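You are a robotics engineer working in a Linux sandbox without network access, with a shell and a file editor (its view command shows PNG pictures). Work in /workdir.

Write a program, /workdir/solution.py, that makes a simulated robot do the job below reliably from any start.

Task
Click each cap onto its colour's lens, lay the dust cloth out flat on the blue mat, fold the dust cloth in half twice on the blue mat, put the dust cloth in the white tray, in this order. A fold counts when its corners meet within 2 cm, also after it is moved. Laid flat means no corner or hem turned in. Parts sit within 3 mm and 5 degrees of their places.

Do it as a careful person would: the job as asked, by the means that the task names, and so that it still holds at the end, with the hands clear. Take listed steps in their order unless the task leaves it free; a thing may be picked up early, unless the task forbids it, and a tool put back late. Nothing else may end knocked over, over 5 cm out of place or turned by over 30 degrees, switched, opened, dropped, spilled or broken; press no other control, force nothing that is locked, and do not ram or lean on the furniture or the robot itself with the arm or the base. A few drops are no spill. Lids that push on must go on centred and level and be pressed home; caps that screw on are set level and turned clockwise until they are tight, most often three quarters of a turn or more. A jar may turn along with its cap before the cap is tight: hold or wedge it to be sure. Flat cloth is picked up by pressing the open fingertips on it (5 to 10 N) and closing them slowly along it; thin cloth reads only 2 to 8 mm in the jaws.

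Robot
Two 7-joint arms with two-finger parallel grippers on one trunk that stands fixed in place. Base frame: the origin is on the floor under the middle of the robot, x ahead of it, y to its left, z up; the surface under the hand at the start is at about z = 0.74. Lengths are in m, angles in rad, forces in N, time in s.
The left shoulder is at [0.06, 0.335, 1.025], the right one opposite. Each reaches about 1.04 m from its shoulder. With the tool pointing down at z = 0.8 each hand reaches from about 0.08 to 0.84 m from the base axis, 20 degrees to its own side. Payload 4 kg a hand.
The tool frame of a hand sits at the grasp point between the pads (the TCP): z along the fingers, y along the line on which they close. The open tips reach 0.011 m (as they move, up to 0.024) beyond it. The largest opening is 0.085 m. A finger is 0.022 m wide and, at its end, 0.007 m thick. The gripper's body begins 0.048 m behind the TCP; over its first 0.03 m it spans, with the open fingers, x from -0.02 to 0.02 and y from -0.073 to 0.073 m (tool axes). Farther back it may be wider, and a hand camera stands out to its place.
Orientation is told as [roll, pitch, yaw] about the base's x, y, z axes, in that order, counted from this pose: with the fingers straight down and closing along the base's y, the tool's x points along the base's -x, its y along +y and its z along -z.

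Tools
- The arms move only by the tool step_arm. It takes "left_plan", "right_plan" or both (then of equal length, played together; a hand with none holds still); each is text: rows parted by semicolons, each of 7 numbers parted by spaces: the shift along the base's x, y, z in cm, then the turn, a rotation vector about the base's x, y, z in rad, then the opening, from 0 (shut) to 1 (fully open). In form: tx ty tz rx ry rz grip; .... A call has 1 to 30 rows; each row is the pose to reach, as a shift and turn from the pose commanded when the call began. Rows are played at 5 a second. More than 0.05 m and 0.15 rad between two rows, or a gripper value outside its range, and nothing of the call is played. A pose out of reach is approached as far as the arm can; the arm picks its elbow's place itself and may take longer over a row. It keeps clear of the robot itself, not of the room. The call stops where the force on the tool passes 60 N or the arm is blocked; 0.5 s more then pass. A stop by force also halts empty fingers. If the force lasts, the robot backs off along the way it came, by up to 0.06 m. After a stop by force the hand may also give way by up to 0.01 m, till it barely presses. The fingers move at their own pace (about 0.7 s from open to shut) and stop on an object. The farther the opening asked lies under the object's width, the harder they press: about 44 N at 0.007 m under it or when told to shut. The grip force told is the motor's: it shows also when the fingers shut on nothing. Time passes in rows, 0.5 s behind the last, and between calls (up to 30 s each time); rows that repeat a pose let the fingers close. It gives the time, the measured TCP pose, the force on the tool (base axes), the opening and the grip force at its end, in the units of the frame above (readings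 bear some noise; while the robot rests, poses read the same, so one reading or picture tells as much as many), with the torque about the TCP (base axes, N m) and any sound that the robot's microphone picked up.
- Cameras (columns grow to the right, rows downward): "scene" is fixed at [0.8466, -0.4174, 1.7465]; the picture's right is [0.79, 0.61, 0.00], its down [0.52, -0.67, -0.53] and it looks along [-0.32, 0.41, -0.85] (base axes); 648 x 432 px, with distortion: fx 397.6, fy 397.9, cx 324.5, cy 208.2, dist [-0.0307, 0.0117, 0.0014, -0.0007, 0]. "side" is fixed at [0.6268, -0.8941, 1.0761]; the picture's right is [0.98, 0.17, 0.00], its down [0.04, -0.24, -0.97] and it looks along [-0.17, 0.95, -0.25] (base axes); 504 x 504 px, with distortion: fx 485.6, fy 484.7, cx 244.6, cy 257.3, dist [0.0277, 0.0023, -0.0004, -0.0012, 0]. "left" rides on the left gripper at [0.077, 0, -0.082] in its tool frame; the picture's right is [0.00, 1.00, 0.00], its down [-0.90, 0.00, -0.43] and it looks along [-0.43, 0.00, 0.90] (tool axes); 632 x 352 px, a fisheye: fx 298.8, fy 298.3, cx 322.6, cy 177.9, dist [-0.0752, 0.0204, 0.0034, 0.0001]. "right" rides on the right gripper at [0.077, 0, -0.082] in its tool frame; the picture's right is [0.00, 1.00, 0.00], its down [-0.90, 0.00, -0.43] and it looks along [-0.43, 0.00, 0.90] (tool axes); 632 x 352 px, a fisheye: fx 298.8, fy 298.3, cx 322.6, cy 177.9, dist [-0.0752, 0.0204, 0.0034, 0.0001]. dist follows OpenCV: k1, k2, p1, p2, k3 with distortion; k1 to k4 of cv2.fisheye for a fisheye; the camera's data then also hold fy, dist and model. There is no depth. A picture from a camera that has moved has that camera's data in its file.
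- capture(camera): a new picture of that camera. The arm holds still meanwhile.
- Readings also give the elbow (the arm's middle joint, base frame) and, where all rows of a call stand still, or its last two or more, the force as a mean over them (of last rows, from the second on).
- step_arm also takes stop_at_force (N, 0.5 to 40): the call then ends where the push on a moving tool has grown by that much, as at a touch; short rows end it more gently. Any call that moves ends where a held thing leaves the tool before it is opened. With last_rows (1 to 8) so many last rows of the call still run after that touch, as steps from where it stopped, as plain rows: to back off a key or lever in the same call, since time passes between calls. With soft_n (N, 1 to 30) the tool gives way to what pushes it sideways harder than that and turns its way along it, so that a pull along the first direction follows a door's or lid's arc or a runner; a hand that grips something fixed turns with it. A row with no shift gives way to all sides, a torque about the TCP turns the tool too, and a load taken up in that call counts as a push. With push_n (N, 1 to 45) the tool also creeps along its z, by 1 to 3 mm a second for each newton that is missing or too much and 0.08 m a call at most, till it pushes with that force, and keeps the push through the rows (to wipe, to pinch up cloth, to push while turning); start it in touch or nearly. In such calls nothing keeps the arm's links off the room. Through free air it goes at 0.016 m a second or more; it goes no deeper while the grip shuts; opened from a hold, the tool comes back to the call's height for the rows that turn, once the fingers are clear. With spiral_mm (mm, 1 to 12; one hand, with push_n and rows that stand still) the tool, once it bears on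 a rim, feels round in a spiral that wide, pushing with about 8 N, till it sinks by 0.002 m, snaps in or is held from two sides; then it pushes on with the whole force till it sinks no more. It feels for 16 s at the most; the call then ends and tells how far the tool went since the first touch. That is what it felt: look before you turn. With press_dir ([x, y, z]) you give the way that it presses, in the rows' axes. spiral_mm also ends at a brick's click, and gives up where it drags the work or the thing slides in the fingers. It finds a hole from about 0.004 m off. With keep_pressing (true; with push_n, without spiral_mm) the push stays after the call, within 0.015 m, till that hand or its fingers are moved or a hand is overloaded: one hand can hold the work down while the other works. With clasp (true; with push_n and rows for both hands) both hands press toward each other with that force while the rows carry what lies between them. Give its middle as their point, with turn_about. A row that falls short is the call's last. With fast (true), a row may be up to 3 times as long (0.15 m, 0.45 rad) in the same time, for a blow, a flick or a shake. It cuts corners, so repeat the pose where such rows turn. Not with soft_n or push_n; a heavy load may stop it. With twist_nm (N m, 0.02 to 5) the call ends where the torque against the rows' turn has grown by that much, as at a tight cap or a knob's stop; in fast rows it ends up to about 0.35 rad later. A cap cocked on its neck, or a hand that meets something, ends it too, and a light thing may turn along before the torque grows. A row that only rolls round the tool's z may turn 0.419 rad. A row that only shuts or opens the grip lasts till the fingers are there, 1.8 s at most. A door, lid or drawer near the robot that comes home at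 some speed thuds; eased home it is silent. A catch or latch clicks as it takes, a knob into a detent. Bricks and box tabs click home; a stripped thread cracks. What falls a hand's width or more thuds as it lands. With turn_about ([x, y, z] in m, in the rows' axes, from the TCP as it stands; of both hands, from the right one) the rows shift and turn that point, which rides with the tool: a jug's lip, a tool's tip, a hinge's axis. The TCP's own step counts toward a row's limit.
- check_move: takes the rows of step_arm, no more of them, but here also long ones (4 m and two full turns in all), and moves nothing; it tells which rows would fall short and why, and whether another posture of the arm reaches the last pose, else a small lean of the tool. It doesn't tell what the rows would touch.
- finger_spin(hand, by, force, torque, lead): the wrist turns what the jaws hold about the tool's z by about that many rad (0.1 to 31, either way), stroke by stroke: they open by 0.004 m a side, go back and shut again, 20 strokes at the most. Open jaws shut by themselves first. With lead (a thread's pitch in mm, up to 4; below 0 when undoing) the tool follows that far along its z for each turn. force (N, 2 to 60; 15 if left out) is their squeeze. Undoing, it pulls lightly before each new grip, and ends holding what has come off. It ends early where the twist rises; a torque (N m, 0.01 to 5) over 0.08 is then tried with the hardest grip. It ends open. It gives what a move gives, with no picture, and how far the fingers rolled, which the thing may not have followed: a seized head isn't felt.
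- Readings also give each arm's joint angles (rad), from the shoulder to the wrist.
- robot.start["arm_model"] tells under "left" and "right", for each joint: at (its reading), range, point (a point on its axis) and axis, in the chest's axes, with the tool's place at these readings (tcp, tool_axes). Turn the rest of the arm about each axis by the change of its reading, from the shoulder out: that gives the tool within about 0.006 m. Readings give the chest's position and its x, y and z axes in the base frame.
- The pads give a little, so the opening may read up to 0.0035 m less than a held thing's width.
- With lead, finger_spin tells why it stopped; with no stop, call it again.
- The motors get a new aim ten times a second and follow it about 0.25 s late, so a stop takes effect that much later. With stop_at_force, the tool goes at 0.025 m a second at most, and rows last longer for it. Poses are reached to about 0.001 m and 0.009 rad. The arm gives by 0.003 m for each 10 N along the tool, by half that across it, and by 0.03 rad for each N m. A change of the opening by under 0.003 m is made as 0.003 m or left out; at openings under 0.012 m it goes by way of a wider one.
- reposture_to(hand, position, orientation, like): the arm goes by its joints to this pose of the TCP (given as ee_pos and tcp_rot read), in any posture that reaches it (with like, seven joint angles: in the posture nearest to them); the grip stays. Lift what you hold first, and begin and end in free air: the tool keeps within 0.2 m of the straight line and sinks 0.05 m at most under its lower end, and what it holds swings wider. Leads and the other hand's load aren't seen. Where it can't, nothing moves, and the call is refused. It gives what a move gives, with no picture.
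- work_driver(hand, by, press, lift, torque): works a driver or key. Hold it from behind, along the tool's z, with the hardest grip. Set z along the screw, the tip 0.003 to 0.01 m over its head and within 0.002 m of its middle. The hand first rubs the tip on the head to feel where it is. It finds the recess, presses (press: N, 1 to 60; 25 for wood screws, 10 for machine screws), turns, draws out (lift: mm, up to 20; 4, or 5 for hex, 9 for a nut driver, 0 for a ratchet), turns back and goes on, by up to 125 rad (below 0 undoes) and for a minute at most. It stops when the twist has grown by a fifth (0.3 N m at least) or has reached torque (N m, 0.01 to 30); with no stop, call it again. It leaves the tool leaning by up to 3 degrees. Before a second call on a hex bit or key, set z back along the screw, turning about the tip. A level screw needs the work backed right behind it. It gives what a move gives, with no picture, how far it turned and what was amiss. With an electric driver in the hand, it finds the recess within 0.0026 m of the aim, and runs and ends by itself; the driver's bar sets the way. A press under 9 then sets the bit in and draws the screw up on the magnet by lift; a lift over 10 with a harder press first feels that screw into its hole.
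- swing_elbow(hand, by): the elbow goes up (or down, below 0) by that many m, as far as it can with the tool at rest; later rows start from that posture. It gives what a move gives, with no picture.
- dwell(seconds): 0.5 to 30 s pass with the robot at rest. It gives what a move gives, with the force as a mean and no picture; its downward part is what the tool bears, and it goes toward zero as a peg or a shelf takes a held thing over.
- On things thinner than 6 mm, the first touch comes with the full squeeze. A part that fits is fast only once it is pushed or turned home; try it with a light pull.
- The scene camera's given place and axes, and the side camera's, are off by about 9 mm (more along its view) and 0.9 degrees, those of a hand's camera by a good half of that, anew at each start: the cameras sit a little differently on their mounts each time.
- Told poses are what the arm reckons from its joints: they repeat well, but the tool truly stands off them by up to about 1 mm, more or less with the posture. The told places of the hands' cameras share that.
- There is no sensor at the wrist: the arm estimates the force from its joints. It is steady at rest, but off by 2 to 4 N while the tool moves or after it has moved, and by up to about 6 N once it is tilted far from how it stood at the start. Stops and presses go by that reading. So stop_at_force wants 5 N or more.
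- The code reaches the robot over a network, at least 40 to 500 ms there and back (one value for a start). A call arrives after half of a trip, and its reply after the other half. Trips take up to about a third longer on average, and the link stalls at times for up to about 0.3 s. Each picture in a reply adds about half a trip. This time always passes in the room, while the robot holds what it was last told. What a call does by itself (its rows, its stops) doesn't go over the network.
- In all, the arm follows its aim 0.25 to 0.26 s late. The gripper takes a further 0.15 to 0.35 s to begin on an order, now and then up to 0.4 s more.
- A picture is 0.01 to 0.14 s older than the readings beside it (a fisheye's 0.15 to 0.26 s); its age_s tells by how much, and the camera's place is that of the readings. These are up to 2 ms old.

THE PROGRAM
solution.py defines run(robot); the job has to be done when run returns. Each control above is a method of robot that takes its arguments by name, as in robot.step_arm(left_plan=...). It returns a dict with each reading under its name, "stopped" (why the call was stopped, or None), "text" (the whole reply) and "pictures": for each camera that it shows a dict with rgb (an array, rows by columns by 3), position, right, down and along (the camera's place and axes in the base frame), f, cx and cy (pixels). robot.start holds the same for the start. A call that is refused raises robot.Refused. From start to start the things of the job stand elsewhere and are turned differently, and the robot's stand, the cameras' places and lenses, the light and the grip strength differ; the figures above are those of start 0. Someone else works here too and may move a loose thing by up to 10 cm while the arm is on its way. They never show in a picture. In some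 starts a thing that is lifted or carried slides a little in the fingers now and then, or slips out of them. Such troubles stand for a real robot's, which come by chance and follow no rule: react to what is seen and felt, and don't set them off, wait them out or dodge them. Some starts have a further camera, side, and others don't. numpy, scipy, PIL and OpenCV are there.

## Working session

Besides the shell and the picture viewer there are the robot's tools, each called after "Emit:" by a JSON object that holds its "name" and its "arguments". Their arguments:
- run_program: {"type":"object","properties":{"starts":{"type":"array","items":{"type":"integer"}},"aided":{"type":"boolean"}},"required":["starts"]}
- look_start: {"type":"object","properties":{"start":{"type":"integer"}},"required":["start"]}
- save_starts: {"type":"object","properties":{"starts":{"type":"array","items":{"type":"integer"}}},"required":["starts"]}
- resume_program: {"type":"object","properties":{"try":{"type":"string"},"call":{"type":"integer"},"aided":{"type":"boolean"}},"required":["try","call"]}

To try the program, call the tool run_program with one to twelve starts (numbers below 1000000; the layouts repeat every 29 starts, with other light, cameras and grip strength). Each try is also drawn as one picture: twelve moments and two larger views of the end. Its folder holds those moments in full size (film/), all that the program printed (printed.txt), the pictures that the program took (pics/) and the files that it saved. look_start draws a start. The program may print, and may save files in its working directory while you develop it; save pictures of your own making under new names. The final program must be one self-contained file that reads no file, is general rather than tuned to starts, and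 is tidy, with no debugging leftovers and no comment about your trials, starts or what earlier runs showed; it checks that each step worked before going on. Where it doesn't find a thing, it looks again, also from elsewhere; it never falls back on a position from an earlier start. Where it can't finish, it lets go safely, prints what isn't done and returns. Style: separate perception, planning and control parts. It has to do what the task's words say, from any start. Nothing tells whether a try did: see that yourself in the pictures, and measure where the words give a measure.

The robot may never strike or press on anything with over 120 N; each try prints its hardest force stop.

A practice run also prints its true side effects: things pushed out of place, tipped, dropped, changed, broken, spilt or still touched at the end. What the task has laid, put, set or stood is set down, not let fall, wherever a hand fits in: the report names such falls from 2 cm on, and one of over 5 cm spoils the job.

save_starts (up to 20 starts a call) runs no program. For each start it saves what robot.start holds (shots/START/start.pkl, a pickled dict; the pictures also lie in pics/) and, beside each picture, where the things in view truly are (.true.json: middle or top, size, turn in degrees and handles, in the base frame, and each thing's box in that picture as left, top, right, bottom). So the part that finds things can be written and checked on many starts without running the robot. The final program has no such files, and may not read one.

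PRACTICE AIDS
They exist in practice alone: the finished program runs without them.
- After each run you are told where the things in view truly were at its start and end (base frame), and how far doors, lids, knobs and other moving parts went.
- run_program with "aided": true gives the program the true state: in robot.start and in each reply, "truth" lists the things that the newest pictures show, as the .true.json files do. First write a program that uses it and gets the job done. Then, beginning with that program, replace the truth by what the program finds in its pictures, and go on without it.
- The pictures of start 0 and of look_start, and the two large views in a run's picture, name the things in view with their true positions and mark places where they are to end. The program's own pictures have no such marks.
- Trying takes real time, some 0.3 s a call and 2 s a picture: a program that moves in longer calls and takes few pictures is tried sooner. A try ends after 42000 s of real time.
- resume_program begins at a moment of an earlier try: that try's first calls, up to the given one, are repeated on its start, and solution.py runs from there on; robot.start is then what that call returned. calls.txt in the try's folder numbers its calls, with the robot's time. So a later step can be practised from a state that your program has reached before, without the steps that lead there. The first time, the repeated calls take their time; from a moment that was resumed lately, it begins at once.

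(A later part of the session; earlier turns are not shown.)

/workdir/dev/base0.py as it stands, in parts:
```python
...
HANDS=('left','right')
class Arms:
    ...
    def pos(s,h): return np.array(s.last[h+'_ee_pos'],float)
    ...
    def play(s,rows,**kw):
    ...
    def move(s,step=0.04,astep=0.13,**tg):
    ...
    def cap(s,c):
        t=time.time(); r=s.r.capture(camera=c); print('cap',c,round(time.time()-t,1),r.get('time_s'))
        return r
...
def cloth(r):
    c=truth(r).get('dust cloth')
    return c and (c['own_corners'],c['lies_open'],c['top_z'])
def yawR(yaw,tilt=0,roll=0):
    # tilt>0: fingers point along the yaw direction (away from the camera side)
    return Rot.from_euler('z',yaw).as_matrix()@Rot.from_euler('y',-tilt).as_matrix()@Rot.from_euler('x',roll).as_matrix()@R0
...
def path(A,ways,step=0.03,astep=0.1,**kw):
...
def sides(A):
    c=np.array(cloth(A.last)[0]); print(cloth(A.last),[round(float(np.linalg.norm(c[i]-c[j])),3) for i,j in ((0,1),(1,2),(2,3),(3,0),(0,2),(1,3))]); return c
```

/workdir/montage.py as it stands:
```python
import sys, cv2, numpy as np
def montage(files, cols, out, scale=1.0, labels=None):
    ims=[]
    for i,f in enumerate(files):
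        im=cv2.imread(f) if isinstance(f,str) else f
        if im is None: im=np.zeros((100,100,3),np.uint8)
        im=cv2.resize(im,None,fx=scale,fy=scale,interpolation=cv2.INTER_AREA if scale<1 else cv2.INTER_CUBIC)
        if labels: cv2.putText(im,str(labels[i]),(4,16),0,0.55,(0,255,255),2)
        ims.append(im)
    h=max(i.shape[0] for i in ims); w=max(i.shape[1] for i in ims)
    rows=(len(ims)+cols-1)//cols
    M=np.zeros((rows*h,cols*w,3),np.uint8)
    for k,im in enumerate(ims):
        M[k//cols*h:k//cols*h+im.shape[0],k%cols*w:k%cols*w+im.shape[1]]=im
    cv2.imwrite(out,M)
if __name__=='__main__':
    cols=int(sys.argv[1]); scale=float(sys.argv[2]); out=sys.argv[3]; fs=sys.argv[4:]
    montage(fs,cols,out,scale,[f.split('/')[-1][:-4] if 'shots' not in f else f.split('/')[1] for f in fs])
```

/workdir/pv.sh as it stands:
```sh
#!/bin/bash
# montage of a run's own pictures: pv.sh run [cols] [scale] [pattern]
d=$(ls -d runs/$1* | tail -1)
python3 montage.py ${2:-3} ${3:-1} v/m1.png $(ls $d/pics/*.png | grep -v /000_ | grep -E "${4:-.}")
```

View /workdir/v/m1.png

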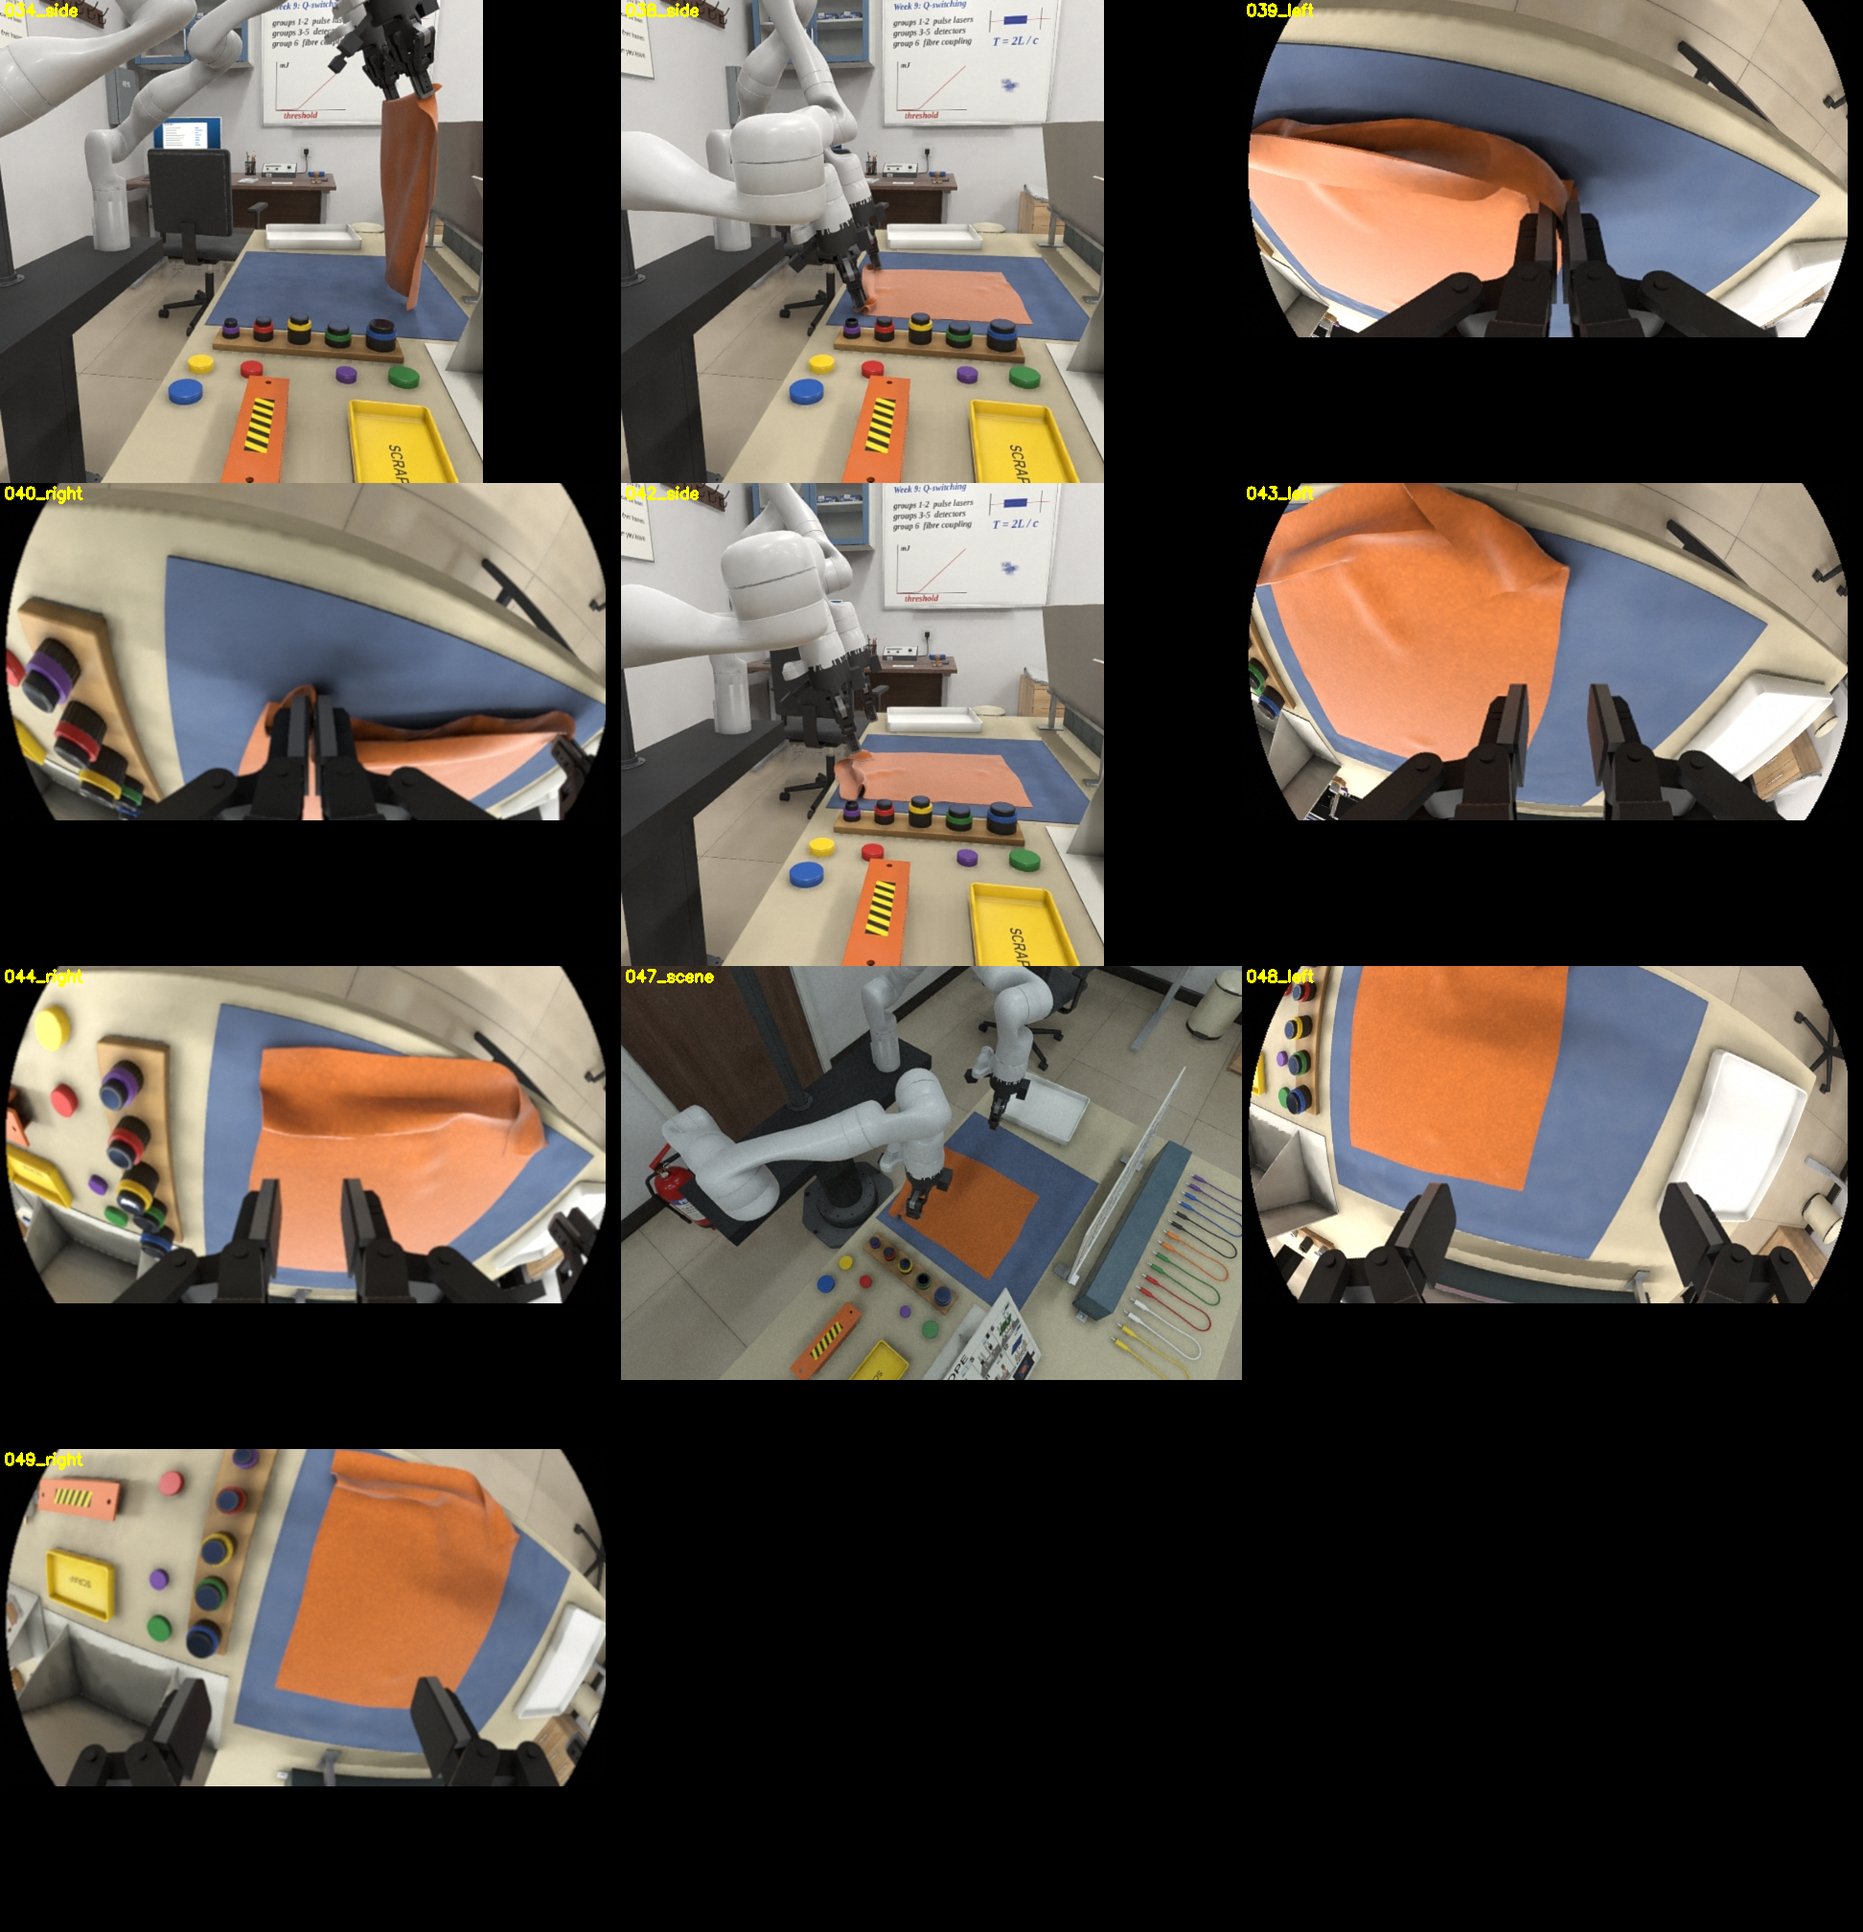

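```bash
cd /workdir; cat >> dev/base0.py <<'E'
SH={'left':np.array([0.06,0.335,1.025]),'right':np.array([0.06,-0.335,1.025])}
def reach(h,p,R): return np.linalg.norm(np.array(p)-0.309*R[:,2]-SH[h])
def u(a): return np.array([np.cos(a),np.sin(a)])
def tcp_at(xy,R,h=0.0,z0=0.742):
    # TCP for shut tips whose lowest edge is h over the mat at xy
    z=R[:,2]; low=0.011*abs(R[2,0])
    return np.array([xy[0],xy[1],z0+h+low])-z*0.024
def pinch2(A,tg,g0=0.4,n=3,force=7):
    path(A,[{h:(tcp_at(xy,R,0.045),R,g0) for h,(xy,R) in tg.items()},{h:(tcp_at(xy,R,0.002),R,g0) for h,(xy,R) in tg.items()}],step=0.04,astep=0.13)
    rows={}
    for h,(xy,R) in tg.items():
        p=A.pos(h); print(h,'reach',reach(h,p,R))
        rows[h]=[(p,R,g0)]*3+[(p,R,g0*(1-k/n)) for k in range(1,n+1)]
    r=A.play(rows,push_n=force)
    print(r['text'].split('time_s')[0])
    return r
def rel(A,h,c): return np.round(1000*A.R(h).T@(np.array(c)-A.pos(h)),0)
E
cat dev/base0.py > solution.py; cat >> solution.py <<'E'
def run(robot):
    A=Arms(robot)
    c=np.array(cloth(robot.start)[0])
    m=np.arctan2(*(c[3]-c[0])[[1,0]])+0.52
    yl,yr=m-2.35,m-2.7
    tl,tr=0.4,0.25
    A.move(right=([0.48,-0.1,0.9],yawR(yr,tr),0.4),left=([0.62,0.08,0.9],yawR(yl,tl),0.4))
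    pinch2(A,{'right':(c[0,:2]+0.02*u(m-np.pi/4),yawR(yr,tr)),'left':(c[1,:2]+0.022*u(m+np.pi/4),yawR(yl,tl))})
    c=sides(A); print(rel(A,'right',c[0]),rel(A,'left',c[1]))
    yc=0.03; w=0.128; turn=np.pi-m
    def both(x,z,g=0,w=w,f=1): return {'left':(tcp_at([x,yc+w],yawR(yl+f*turn,tl),z),yawR(yl+f*turn,tl),g),'right':(tcp_at([x,yc-w],yawR(yr+f*turn,tr),z),yawR(yr+f*turn,tr),g)}
    path(A,[{h:(A.pos(h)+[0,0,0.06],A.R(h),0) for h in HANDS},both(0.52,0.25,w=0.11,f=0.7),both(0.47,0.37)],step=0.04,astep=0.13)
    c=sides(A); print(rel(A,'right',c[0]),rel(A,'left',c[1])); A.cap('side')
    path(A,[both(0.445,0.35),both(0.49,0.315),both(0.78,0.035),both(0.81,0.008)],step=0.025)
    c=sides(A); print(rel(A,'right',c[0]),rel(A,'left',c[1]));A.cap('side');A.cap('left');A.cap('right')
    path(A,[both(0.81,0.008,0.4),both(0.81,0.06,0.4)],step=0.025)
    sides(A); A.cap('side');A.cap('left');A.cap('right')
    path(A,[{'left':([0.62,0.15,1.0],yawR(0,-0.2),1),'right':([0.62,-0.15,1.0],yawR(0,-0.2),1)}],step=0.045,astep=0.14)
    sides(A); A.cap('left');A.cap('right')
E
```

```text
(no output)
```

Emit:
{"name": "run_program", "arguments": {"starts": [0], "aided": true}}

```text
start 0: the program ran to its end; ended at 31 s after 16 calls; force stops 0; side effects: none; picture: runs/007_start0/film.png
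truly, at the start (base frame, m): purple lens cap middle [0.678, -0.304, 0.746], turned -99.0 degrees; red lens cap middle [0.549, -0.31, 0.746], turned -93.0 degrees; yellow lens cap middle [0.474, -0.306, 0.746], turned -72.0 degrees; green lens cap middle [0.754, -0.298, 0.746], turned -80.0 degrees; blue lens cap middle [0.472, -0.378, 0.746], turned 99.0 degrees; dust cloth middle [0.632, 0.123, 0.751], its own corners [[0.472, -0.053, 0.743], [0.631, -0.012, 0.743], [0.796, 0.29, 0.761], [0.654, 0.249, 0.743]], 39% lying open; blue mat top [0.675, 0.09, 0.742], turned -90.0 degrees; white tray top [0.618, 0.49, 0.744], turned -83.0 degrees; chamber cover middle [0.58, -0.47, 0.757], turned -90.0 degrees; scrap tray middle [0.72, -0.47, 0.751], turned -90.0 degrees
truly, at the end (base frame, m): purple lens cap middle [0.678, -0.304, 0.746], turned -99.0 degrees; red lens cap middle [0.549, -0.31, 0.746], turned -93.0 degrees; yellow lens cap middle [0.474, -0.306, 0.746], turned -72.0 degrees; green lens cap middle [0.754, -0.298, 0.746], turned -80.0 degrees; blue lens cap middle [0.472, -0.378, 0.746], turned 99.0 degrees; dust cloth middle [0.527, 0.172, 0.744], its own corners [[0.432, 0.032, 0.668], [0.398, 0.18, 0.671], [0.595, 0.322, 0.743], [0.634, 0.24, 0.743]], 37% lying open; blue mat top [0.675, 0.09, 0.742], turned -90.0 degrees; white tray top [0.618, 0.49, 0.744], turned -83.0 degrees; chamber cover middle [0.58, -0.47, 0.757], turned -90.0 degrees; microscope leaflet middle [0.901, -0.39, 0.873], turned 90.0 degrees; scrap tray middle [0.72, -0.47, 0.751], turned -90.0 degrees; white tray middle [0.618, 0.49, 0.755], turned -83.0 degrees
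0.248, -1.155], [-0.3, -0.4, -0.1], 0.0341), 'left': ([0.6201, 0.0805, 0.9], [0.0, -0.4, -0.801], [-0.8, -1.8, 1.1], 0.0335)}
step 4.2 s t 5.7 None [] {'right': ([0.4822, -0.0355, 0.7691], [0.007, -0.246, -1.152], [-2.7, -5.6, 1.2], 0.0341), 'left': ([0.6115, 0.0131, 0.769], [-0.003, -0.401, -0.803], [3.5, 3.2, -0.1], 0.0335)}
right reach 0.5396660491223866
left reach 0.5244921569099528
step 40.6 s t 13.3 None [] {'right': ([0.4861, -0.0335, 0.7691], [0.0, -0.258, -1.147], [3.1, 0.1, 7.5], 0.0), 'left': ([0.6106, 0.0076, 0.7694], [-0.002, -0.403, -0.798], [-1.6, -2.1, 6.7], 0.0016)}

([[0.476, -0.042, 0.743], [0.635, -0.019, 0.754], [0.788, 0.293, 0.763], [0.654, 0.249, 0.743]], 0.38, 0.776) [0.161, 0.348, 0.142, 0.341, 0.458, 0.269]
[  3. -13.  26.] [-27.  -1.  28.]
step 18.2 s t 17.4 stopped in row 15 (left hand): the held thing left the tool; the commanded pose is now the measured one [] {'left': ([0.4654, 0.1525, 1.1285], [0.003, -0.395, 0.761], [-2.4, -0.8, -1.3], 0.0005), 'right': ([0.4657, -0.101, 1.1277], [-0.011, -0.246, 0.415], [0.4, 1.2, 1.5], 0.0)}
([[0.432, 0.032, 0.668], [0.41, 0.178, 0.667], [0.595, 0.322, 0.743], [0.634, 0.24, 0.743]], 0.36, 0.782) [0.148, 0.246, 0.091, 0.299, 0.341, 0.245]
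[ 90. 140. 450.] [198.  55. 417.]
cap side 1.6 None
step 10.3 s t 23.4 None [] {'left': ([0.803, 0.1509, 0.7765], [0.002, -0.4, 0.789], [0.6, -1.6, -0.7], 0.0005), 'right': ([0.8043, -0.1, 0.7762], [0.0, -0.25, 0.445], [-1.2, 2.9, 1.4], 0.0)}
([[0.432, 0.032, 0.668], [0.398, 0.18, 0.671], [0.595, 0.322, 0.743], [0.634, 0.24, 0.743]], 0.37, 0.782) [0.152, 0.253, 0.091, 0.299, 0.341, 0.254]
[297. 279.  36.] [285. 308.  -5.]
cap side 1.1 None
cap left 1.1 None
cap right 1.3 None
step 1.7 s t 26.4 None [] {'left': ([0.803, 0.1518, 0.8284], [-0.002, -0.4, 0.789], [-0.8, -1.8, -0.8], 0.0343), 'right': ([0.8048, -0.1011, 0.8272], [-0.002, -0.251, 0.435], [1.3, 1.9, 0.7], 0.0341)}
([[0.432, 0.032, 0.668], [0.398, 0.18, 0.671], [0.595, 0.322, 0.743], [0.634, 0.24, 0.743]], 0.37, 0.782) [0.152, 0.253, 0.091, 0.299, 0.341, 0.254]
cap side 0.8 None
cap left 1.0 None
cap right 0.9 None
step 1.9 s t 29.9 None [] {'left': ([0.6208, 0.1499, 1.0002], [-0.002, 0.199, 0.002], [0.4, -0.7, 2.0], 0.0853), 'right': ([0.6205, -0.1505, 1.0012], [0.001, 0.195, 0.005], [-0.1, -0.3, -2.3], 0.0853)}
([[0.432, 0.032, 0.668], [0.398, 0.18, 0.671], [0.595, 0.322, 0.743], [0.634, 0.24, 0.743]], 0.37, 0.782) [0.152, 0.253, 0.091, 0.299, 0.341, 0.254]
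cap left 1.1 None
cap right 1.0 None
```

```bash
cd /workdir; cat >> dev/base0.py <<'E'
def tcp_edge(xy,R,h=0.0,z0=0.742):
    # TCP such that the lowest edge of the shut tips is h over the mat at xy
    s=-np.clip(R[2,0]/0.1,-1,1)
    return np.array([xy[0],xy[1],z0+h])-R[:,2]*0.024-R[:,0]*0.011*s
def pinch3(A,tg,g0=0.4,n=3,force=7,hold=2,h0=0.001):
    path(A,[{h:(tcp_edge(xy,R,0.03),R,g0) for h,(xy,R) in tg.items()},{h:(tcp_edge(xy,R,h0),R,g0) for h,(xy,R) in tg.items()}],step=0.04,astep=0.13)
    rows={}
    for h,(xy,R) in tg.items():
        p=A.pos(h)
        rows[h]=[(p,R,g0)]*hold+[(p,R,g0*(1-k/n)) for k in range(1,n+1)]
    return A.play(rows,push_n=force)
E
cat dev/base0.py > solution.py; cat >> solution.py <<'E'
def run(robot):
    A=Arms(robot)
    V=[(0.4,0.027,0.022,6,7,0.3),(0.4,0.027,0.022,2,7,0.3),(0.3,0.020,0.015,4,7,0.3),(0.4,0.008,0.02,6,7,0.3),(0.5,0.03,0.03,6,7,0.3),(0.4,0.027,0.022,6,10,0.3)]
    A.move(right=([0.72,-0.1,0.84],yawR(0,0.3),0.4),left=([0.72,0.17,0.84],yawR(0,0.3),0.4))
    for g0,dy,dx,n,f,t in V:
        print('=====',g0,dy,dx,n,f,t)
        c=np.array(cloth(A.last)[0]); R=yawR(0,t)
        pinch3(A,{'left':(c[2,:2]+[-dx,-dy],R),'right':(c[3,:2]+[-dx,dy],R)},g0,n,f)
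        p={h:A.pos(h) for h in HANDS}
        path(A,[{h:(p[h]+[0,0,0.04],R,0) for h in HANDS}],step=0.02)
        c2=np.array(cloth(A.last)[0]); print('REL',rel(A,'left',c2[2]),rel(A,'right',c2[3]))
        A.cap('left');A.cap('right')
        path(A,[{h:(p[h]+[0,0,0.004],R,0) for h in HANDS},{h:(p[h]+[0,0,0.004],R,g0+0.1) for h in HANDS},{h:(p[h]+[0,0,0.035],R,g0+0.1) for h in HANDS}],step=0.02)
        c2=np.array(cloth(A.last)[0]); print('MOVED',np.round(1000*(c2-c)[2:]).tolist())
E
```

```text
(no output)
```

Emit:
{"name": "resume_program", "arguments": {"try": "006_start0", "call": 37, "aided": true}}

```text
start 0: the program ran to its end; ended at 152 s after 37 calls; force stops 0; side effects: none; picture: runs/008_start0/film.png
truly, at the start (base frame, m): purple lens cap middle [0.678, -0.304, 0.746], turned -99.0 degrees; red lens cap middle [0.549, -0.31, 0.746], turned -93.0 degrees; yellow lens cap middle [0.474, -0.306, 0.746], turned -72.0 degrees; green lens cap middle [0.754, -0.298, 0.746], turned -80.0 degrees; blue lens cap middle [0.472, -0.378, 0.746], turned 99.0 degrees; dust cloth middle [0.632, 0.123, 0.751], its own corners [[0.472, -0.053, 0.743], [0.631, -0.012, 0.743], [0.796, 0.29, 0.761], [0.654, 0.249, 0.743]], 39% lying open; blue mat top [0.675, 0.09, 0.742], turned -90.0 degrees; white tray top [0.618, 0.49, 0.744], turned -83.0 degrees; chamber cover middle [0.58, -0.47, 0.757], turned -90.0 degrees; scrap tray middle [0.72, -0.47, 0.751], turned -90.0 degrees
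truly, at the end (base frame, m): purple lens cap middle [0.678, -0.304, 0.746], turned -99.0 degrees; red lens cap middle [0.549, -0.31, 0.746], turned -93.0 degrees; yellow lens cap middle [0.474, -0.306, 0.746], turned -72.0 degrees; green lens cap middle [0.754, -0.298, 0.746], turned -80.0 degrees; blue lens cap middle [0.472, -0.378, 0.746], turned 99.0 degrees; dust cloth middle [0.668, 0.028, 0.744], its own corners [[0.487, -0.133, 0.749], [0.562, 0.108, 0.744], [0.85, 0.181, 0.743], [0.836, -0.099, 0.755]], 94% lying open; blue mat top [0.675, 0.09, 0.742], turned -90.0 degrees; yellow patch plug middle [1.137, -0.043, 0.746], turned 90.0 degrees; yellow patch plug middle [1.137, -0.003, 0.746], turned 90.0 degrees; red patch plug middle [1.137, 0.153, 0.746], turned 90.0 degrees; green patch plug middle [1.137, 0.191, 0.746], turned 90.0 degrees; red patch plug middle [1.137, 0.113, 0.746], turned 90.0 degrees; microscope leaflet middle [0.901, -0.39, 0.873], turned 90.0 degrees; white patch plug middle [1.137, 0.035, 0.746], turned 90.0 degrees; green patch plug middle [1.137, 0.231, 0.746], turned 90.0 degrees; white patch plug middle [1.137, 0.075, 0.746], turned 90.0 degrees
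: the held thing left the tool; the commanded pose is now the measured one [] {'left': ([0.797, 0.1695, 0.798], [0.009, -0.291, 0.005], [-1.2, -0.1, 0.5], 0.0023), 'right': ([0.8208, -0.0879, 0.8001], [-0.007, -0.295, 0.004], [-0.2, -0.1, 1.6], 0.0)}
REL [-9.  0. 30.] [-11.   4.  61.]
cap left 2.3 None
cap right 2.3 None
step 7.1 s t 114.6 None [] {'left': ([0.798, 0.1655, 0.8037], [-0.002, -0.298, 0.002], [0.0, -1.0, -0.7], 0.0424), 'right': ([0.8208, -0.085, 0.8046], [-0.003, -0.298, 0.004], [-0.5, -0.4, -0.5], 0.0429)}
MOVED [[6.0, 17.0, 0.0], [13.0, 10.0, 2.0]]
===== 0.5 0.03 0.03 6 7 0.3
step 3.5 s t 116.5 None [] {'left': ([0.7913, 0.1641, 0.7704], [0.004, -0.306, 0.0], [-0.6, -1.6, -0.4], 0.0424), 'right': ([0.8225, -0.0558, 0.7689], [0.004, -0.3, -0.007], [1.6, 0.1, 0.5], 0.0429)}
step 46.6 s t 129.9 None [] {'left': ([0.7954, 0.1598, 0.7685], [-0.008, -0.302, -0.005], [-0.2, -5.3, 6.6], 0.0021), 'right': ([0.8251, -0.053, 0.7681], [0.005, -0.311, 0.007], [-0.8, 2.2, 7.5], 0.0023)}
step 6.9 s t 131.4 None [] {'left': ([0.7936, 0.1607, 0.8005], [-0.002, -0.295, -0.002], [1.3, -5.7, -1.0], 0.0021), 'right': ([0.8226, -0.0513, 0.8006], [-0.002, -0.288, 0.003], [0.9, 3.4, 0.2], 0.0023)}
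REL [-18.   0.  30.] [-9. -5. 47.]
cap left 1.8 None
cap right 2.0 None
step 9.4 s t 135.6 None [] {'left': ([0.7958, 0.1643, 0.802], [0.011, -0.298, 0.007], [-0.8, -0.7, 1.4], 0.0512), 'right': ([0.8276, -0.0577, 0.8045], [-0.002, -0.3, -0.007], [-0.2, -1.1, -0.2], 0.0507)}
MOVED [[17.0, -10.0, 0.0], [2.0, -16.0, -2.0]]
===== 0.4 0.027 0.022 6 10 0.3
step 3.2 s t 137.2 None [] {'left': ([0.8149, 0.1582, 0.7687], [-0.003, -0.3, -0.003], [-1.1, -1.4, 0.4], 0.0341), 'right': ([0.8318, -0.0745, 0.7688], [-0.002, -0.3, 0.004], [1.5, 0.1, 3.0], 0.0335)}
step 45.5 s t 146.8 None [] {'left': ([0.8214, 0.1537, 0.7681], [-0.007, -0.311, 0.003], [-1.6, -4.1, 9.5], 0.0052), 'right': ([0.8355, -0.0722, 0.7694], [0.009, -0.312, -0.002], [-1.9, 2.6, 9.6], 0.0021)}
step 10.4 s t 148.7 None [] {'left': ([0.8189, 0.1573, 0.7968], [0.005, -0.29, 0.0], [0.0, -3.3, -0.5], 0.0016), 'right': ([0.8339, -0.0742, 0.8001], [-0.003, -0.293, -0.005], [-1.0, 0.9, -0.6], 0.0021)}
REL [-18.   9.  35.] [ 10. -21.  30.]
cap left 2.1 None
cap right 2.1 None
step 10.3 s t 152.3 None [] {'left': ([0.8215, 0.1548, 0.8039], [0.0, -0.302, -0.003], [-0.1, -1.5, -0.9], 0.0424), 'right': ([0.8355, -0.0732, 0.8046], [-0.007, -0.3, 0.007], [0.1, -0.4, -0.3], 0.0429)}
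MOVED [[16.0, -4.0, 0.0], [-15.0, 3.0, 12.0]]
```

```bash
cd /workdir; head -24 runs/008*/printed.txt | cut -c1-330; python3 montage.py 4 0.75 v/m1.png $(ls runs/008*/pics/*.png | tail -12)
```

```text
step 2.6 s t 64.8 None [] {'right': ([0.7195, -0.1, 0.8402], [-0.005, -0.304, -0.002], [1.1, 0.7, 1.7], 0.0341), 'left': ([0.72, 0.1698, 0.8412], [0.002, -0.295, 0.003], [-2.4, -1.1, -0.7], 0.0341)}
===== 0.4 0.027 0.022 6 7 0.3
step 4.5 s t 67.0 None [] {'left': ([0.7648, 0.1614, 0.7681], [-0.005, -0.3, 0.004], [-1.1, -1.5, 2.8], 0.0343), 'right': ([0.7811, -0.0825, 0.7693], [0.002, -0.298, -0.005], [-0.9, 0.6, 1.5], 0.0341)}
step 20.5 s t 71.1 None [] {'left': ([0.7675, 0.1583, 0.7688], [-0.005, -0.302, -0.004], [-2.0, -3.7, 8.2], 0.0021), 'right': ([0.7833, -0.0787, 0.769], [0.01, -0.306, 0.004], [-1.9, 2.4, 7.8], 0.0091)}
step 7.5 s t 72.5 None [] {'left': ([0.7653, 0.1568, 0.8014], [0.0, -0.298, -0.004], [-0.3, -6.2, -0.9], 0.0021), 'right': ([0.7818, -0.0767, 0.8024], [0.005, -0.292, 0.009], [-2.5, 4.7, -1.1], 0.0031)}
REL [-8.  0. 30.] [  6. -17.  42.]
cap left 2.6 None
cap right 3.0 None
step 10.1 s t 75.9 None [] {'left': ([0.7687, 0.163, 0.8044], [0.005, -0.297, 0.009], [-1.1, -0.9, -2.1], 0.0424), 'right': ([0.785, -0.0839, 0.8045], [-0.009, -0.304, -0.014], [-0.5, -1.5, 0.1], 0.0424)}
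MOVED [[11.0, -7.0, 0.0], [10.0, 5.0, 0.0]]
===== 0.4 0.027 0.022 2 7 0.3
step 2.9 s t 77.6 None [] {'left': ([0.7747, 0.1555, 0.7696], [-0.002, -0.302, -0.004], [-0.3, -1.0, -0.7], 0.0343), 'right': ([0.7914, -0.0767, 0.7687], [-0.002, -0.299, 0.002], [0.3, -0.5, 2.1], 0.0343)}
step 37.7 s t 84.8 None [] {'left': ([0.7797, 0.1498, 0.7686], [-0.002, -0.311, -0.002], [-1.4, -4.3, 6.7], 0.0052), 'right': ([0.7926, -0.072, 0.7693], [0.007, -0.307, 0.005], [-0.1, 2.9, 8.0], 0.0016)}
step 7.3 s t 86.2 None [] {'left': ([0.7771, 0.1495, 0.8001], [-0.007, -0.295, 0.003], [0.5, -5.6, -0.9], 0.0052), 'right': ([0.791, -0.0716, 0.8025], [0.002, -0.288, -0.002], [0.8, 5.2, 0.9], 0.0016)}
REL [-2. 14. 58.] [ 17. -17.  39.]
cap left 1.9 None
cap right 2.4 None
step 9.8 s t 89.4 None [] {'left': ([0.7806, 0.1557, 0.8042], [0.012, -0.293, -0.002], [-0.1, -1.1, 0.2], 0.0424), 'right': ([0.7949, -0.0773, 0.8042], [-0.01, -0.304, 0.002], [-1.5, 1.4, 0.7], 0.0424)}
MOVED [[14.0, -1.0, 0.0], [6.0, -2.0, 0.0]]
===== 0.3 0.02 0.015 4 7 0.3
step 3.4 s t 91.1 None [] {'left': ([0.7969, 0.1609, 0.7689], [0.002, -0.303, 0.0], [0.2, -1.6, -0.2], 0.0252), 'right': ([0.8041, -0.086, 0.7694], [-0.004, -0.298, 0.0], [1.2, 0.4, 2.2], 0.0252)}
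step 39.0 s t 98.9 None [] {'left': ([0.7999, 0.1574, 0.7677], [-0.005, -0.307, 0.003], [-1.7, -3.4, 7.6], 0.0047), 'right': ([0.8069, -0.0816, 0.769], [0.011, -0.304, 0.0], [0.7, 4.2, 7.7], 0.0047)}
step 5.2 s t 100.1 stopped in row 3 (right hand): the held thing left the tool; the commanded pose is now the measured one [] {'left': ([0.7991, 0.161, 0.802], [0.0, -0.299, 0.0], [-0.3, -1.6, -0.1], 0.0016), 'right': ([0.8062, -0.0868, 0.8034], [-0.005, -0.298, -0.004], [-0.5, -0.7, 0.6], 0.0)}
REL [ 3.  0. 28.] [-12.  -5.  67.]
```

View /workdir/v/m1.png

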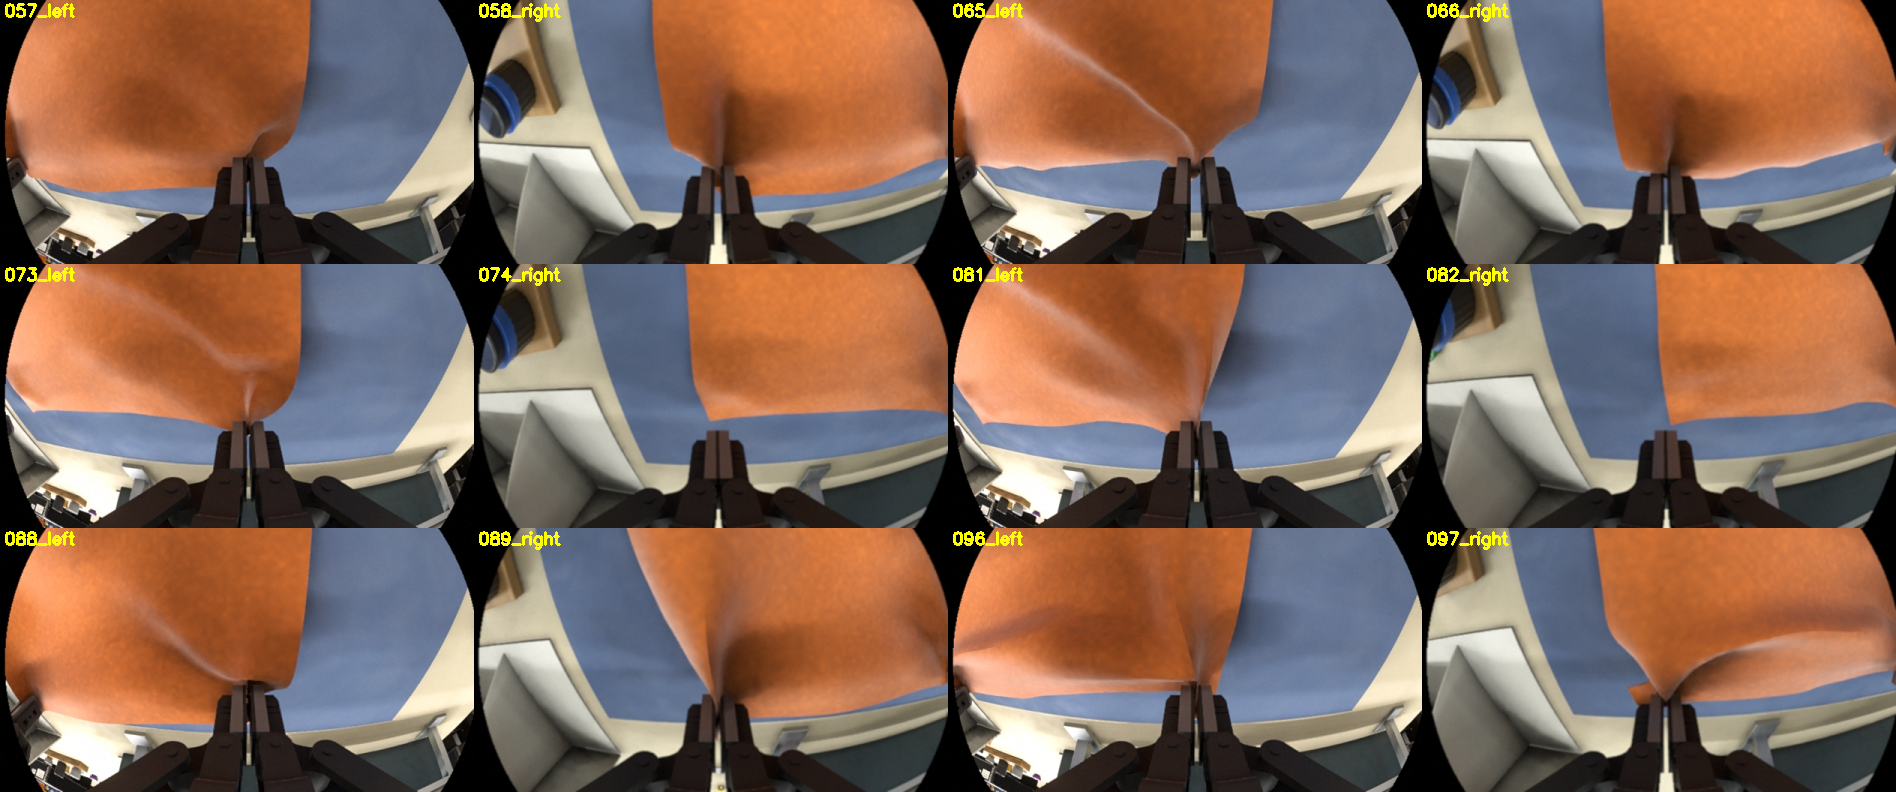

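```bash
cd /workdir; cat >> dev/base0.py <<'E'
def lean(R,az,t):
    # lean the tool so that the fingers point toward azimuth az by t
    return Rot.from_rotvec(-t*np.array([-np.sin(az),np.cos(az),0])).as_matrix()@R
def tips(xy,R,h,z0=0.742):
    return np.array([xy[0],xy[1],z0+h+0.011*abs(R[2,0])+0.007*abs(R[2,1])])-R[:,2]*0.024
def look(A,x=0.62,yc=0.03):
    path(A,[{'left':([x,yc+0.13,0.98],yawR(0,-0.25),0.6),'right':([x,yc-0.13,0.98],yawR(0,-0.25),0.6)}],step=0.045,astep=0.14)
    c=sides(A); A.cap('left');A.cap('right'); return c
E
cat dev/base0.py > solution.py; cat >> solution.py <<'E'
def run(robot):
    A=Arms(robot); A.grip={'left':0,'right':0}
    yc=0.03; w=0.122
    def both(x,z,g=0,w=w,f=1,t=0.0):
        Rl=lean(yawR(-0.6+f*1.55,0.3*(1-f)),-0.3,0.15+t); Rr=lean(yawR(-0.68+f*1.55),0.3,t)
        return {'left':(tips([x,yc+w],Rl,z),Rl,g),'right':(tips([x,yc-w],Rr,z),Rr,g)}
    path(A,[both(0.52,0.25,w=0.11,f=0.6),both(0.47,0.37)],step=0.04,astep=0.13)
    c=sides(A); print(rel(A,'right',c[0]),rel(A,'left',c[1])); A.cap('side')
    path(A,[both(0.44,0.355),both(0.49,0.315),both(0.775,0.04,t=0.15),both(0.81,0.008,t=0.2)],step=0.025)
    c=sides(A); print(rel(A,'right',c[0]),rel(A,'left',c[1]));A.cap('side');A.cap('left');A.cap('right')
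    path(A,[both(0.81,0.008,0.5,t=0.2),both(0.81,0.06,0.5,t=0.2)],step=0.025)
    sides(A); A.cap('side')
    look(A)
E
```

```text
(no output)
```

Emit:
{"name": "resume_program", "arguments": {"try": "004_start0", "call": 15, "aided": true}}

```text
start 0: the program ran to its end; ended at 48 s after 11 calls; force stops 0; side effects: none; picture: runs/009_start0/film.png
truly, at the start (base frame, m): purple lens cap middle [0.678, -0.304, 0.746], turned -99.0 degrees; red lens cap middle [0.549, -0.31, 0.746], turned -93.0 degrees; yellow lens cap middle [0.474, -0.306, 0.746], turned -72.0 degrees; green lens cap middle [0.754, -0.298, 0.746], turned -80.0 degrees; blue lens cap middle [0.472, -0.378, 0.746], turned 99.0 degrees; dust cloth middle [0.632, 0.123, 0.751], its own corners [[0.472, -0.053, 0.743], [0.631, -0.012, 0.743], [0.796, 0.29, 0.761], [0.654, 0.249, 0.743]], 39% lying open; blue mat top [0.675, 0.09, 0.742], turned -90.0 degrees; white tray top [0.618, 0.49, 0.744], turned -83.0 degrees; chamber cover middle [0.58, -0.47, 0.757], turned -90.0 degrees; scrap tray middle [0.72, -0.47, 0.751], turned -90.0 degrees
truly, at the end (base frame, m): purple lens cap middle [0.678, -0.304, 0.746], turned -99.0 degrees; red lens cap middle [0.549, -0.31, 0.746], turned -93.0 degrees; yellow lens cap middle [0.474, -0.306, 0.746], turned -72.0 degrees; green lens cap middle [0.754, -0.298, 0.746], turned -80.0 degrees; blue lens cap middle [0.472, -0.378, 0.746], turned 99.0 degrees; dust cloth middle [0.585, 0.029, 0.749], its own corners [[0.695, -0.128, 0.743], [0.728, 0.149, 0.743], [0.477, 0.18, 0.743], [0.485, -0.078, 0.743]], 69% lying open; blue mat top [0.675, 0.09, 0.742], turned -90.0 degrees; white tray top [0.618, 0.49,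 0.744], turned -83.0 degrees; white tray middle [0.618, 0.49, 0.755], turned -83.0 degrees; chamber cover middle [0.58, -0.47, 0.757], turned -90.0 degrees; microscope leaflet middle [0.901, -0.39, 0.873], turned 90.0 degrees; scrap tray middle [0.72, -0.47, 0.751], turned -90.0 degrees
step 19.4 s t 36.7 None [] {'left': ([0.4659, 0.1523, 1.1381], [-0.141, -0.047, 0.956], [-0.3, -0.8, -0.1], 0.0021), 'right': ([0.47, -0.092, 1.1364], [-0.005, 0.0, 0.878], [0.2, -0.1, 0.7], 0.0021)}
([[0.473, -0.089, 1.112], [0.483, 0.152, 1.098], [0.508, 0.183, 0.775], [0.462, -0.079, 0.746]], 0.12, 1.129) [0.242, 0.325, 0.268, 0.366, 0.434, 0.422]
[-4. -0. 24.] [-8. -8. 42.]
cap side 2.1 None
step 20.0 s t 41.6 None [] {'left': ([0.6805, 0.1544, 0.8931], [-0.241, -0.082, 0.956], [-0.3, -1.1, 0.4], 0.0021), 'right': ([0.6702, -0.0944, 0.9058], [-0.047, -0.084, 0.864], [1.2, -1.5, -0.6], 0.0021)}
([[0.675, -0.091, 0.882], [0.702, 0.15, 0.857], [0.477, 0.179, 0.743], [0.485, -0.078, 0.743]], 0.61, 0.895) [0.244, 0.254, 0.257, 0.236, 0.363, 0.335]
[-4. -0. 24.] [ -6. -11.  40.]
cap side 2.0 None
cap left 2.3 None
cap right 2.3 None
step 4.9 s t 44.3 None [] {'left': ([0.6952, 0.1545, 0.8784], [-0.252, -0.08, 0.957], [-0.8, -1.2, -0.6], 0.0421), 'right': ([0.6714, -0.0943, 0.9042], [-0.049, -0.084, 0.864], [-1.2, -1.0, -1.6], 0.0421)}
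([[0.695, -0.128, 0.743], [0.728, 0.149, 0.743], [0.477, 0.18, 0.743], [0.485, -0.078, 0.743]], 0.69, 0.778) [0.279, 0.253, 0.258, 0.216, 0.377, 0.333]
cap side 1.0 None
step 2.4 s t 47.5 None [] {'left': ([0.62, 0.1598, 0.98], [0.003, 0.246, 0.002], [0.1, -1.6, 1.1], 0.0512), 'right': ([0.6199, -0.1003, 0.9799], [0.0, 0.251, -0.005], [-1.8, 0.6, -0.9], 0.0507)}
([[0.695, -0.128, 0.743], [0.728, 0.149, 0.743], [0.477, 0.18, 0.743], [0.485, -0.078, 0.743]], 0.69, 0.778) [0.279, 0.253, 0.258, 0.216, 0.377, 0.333]
cap left 1.2 None
cap right 1.0 None
```

```bash
cd /workdir; ./pv.sh 009 3 1; tail -3 runs/009*/calls.txt
```

```text
24 47.5 s step_arm
25 47.8 s capture
26 48.2 s capture
```

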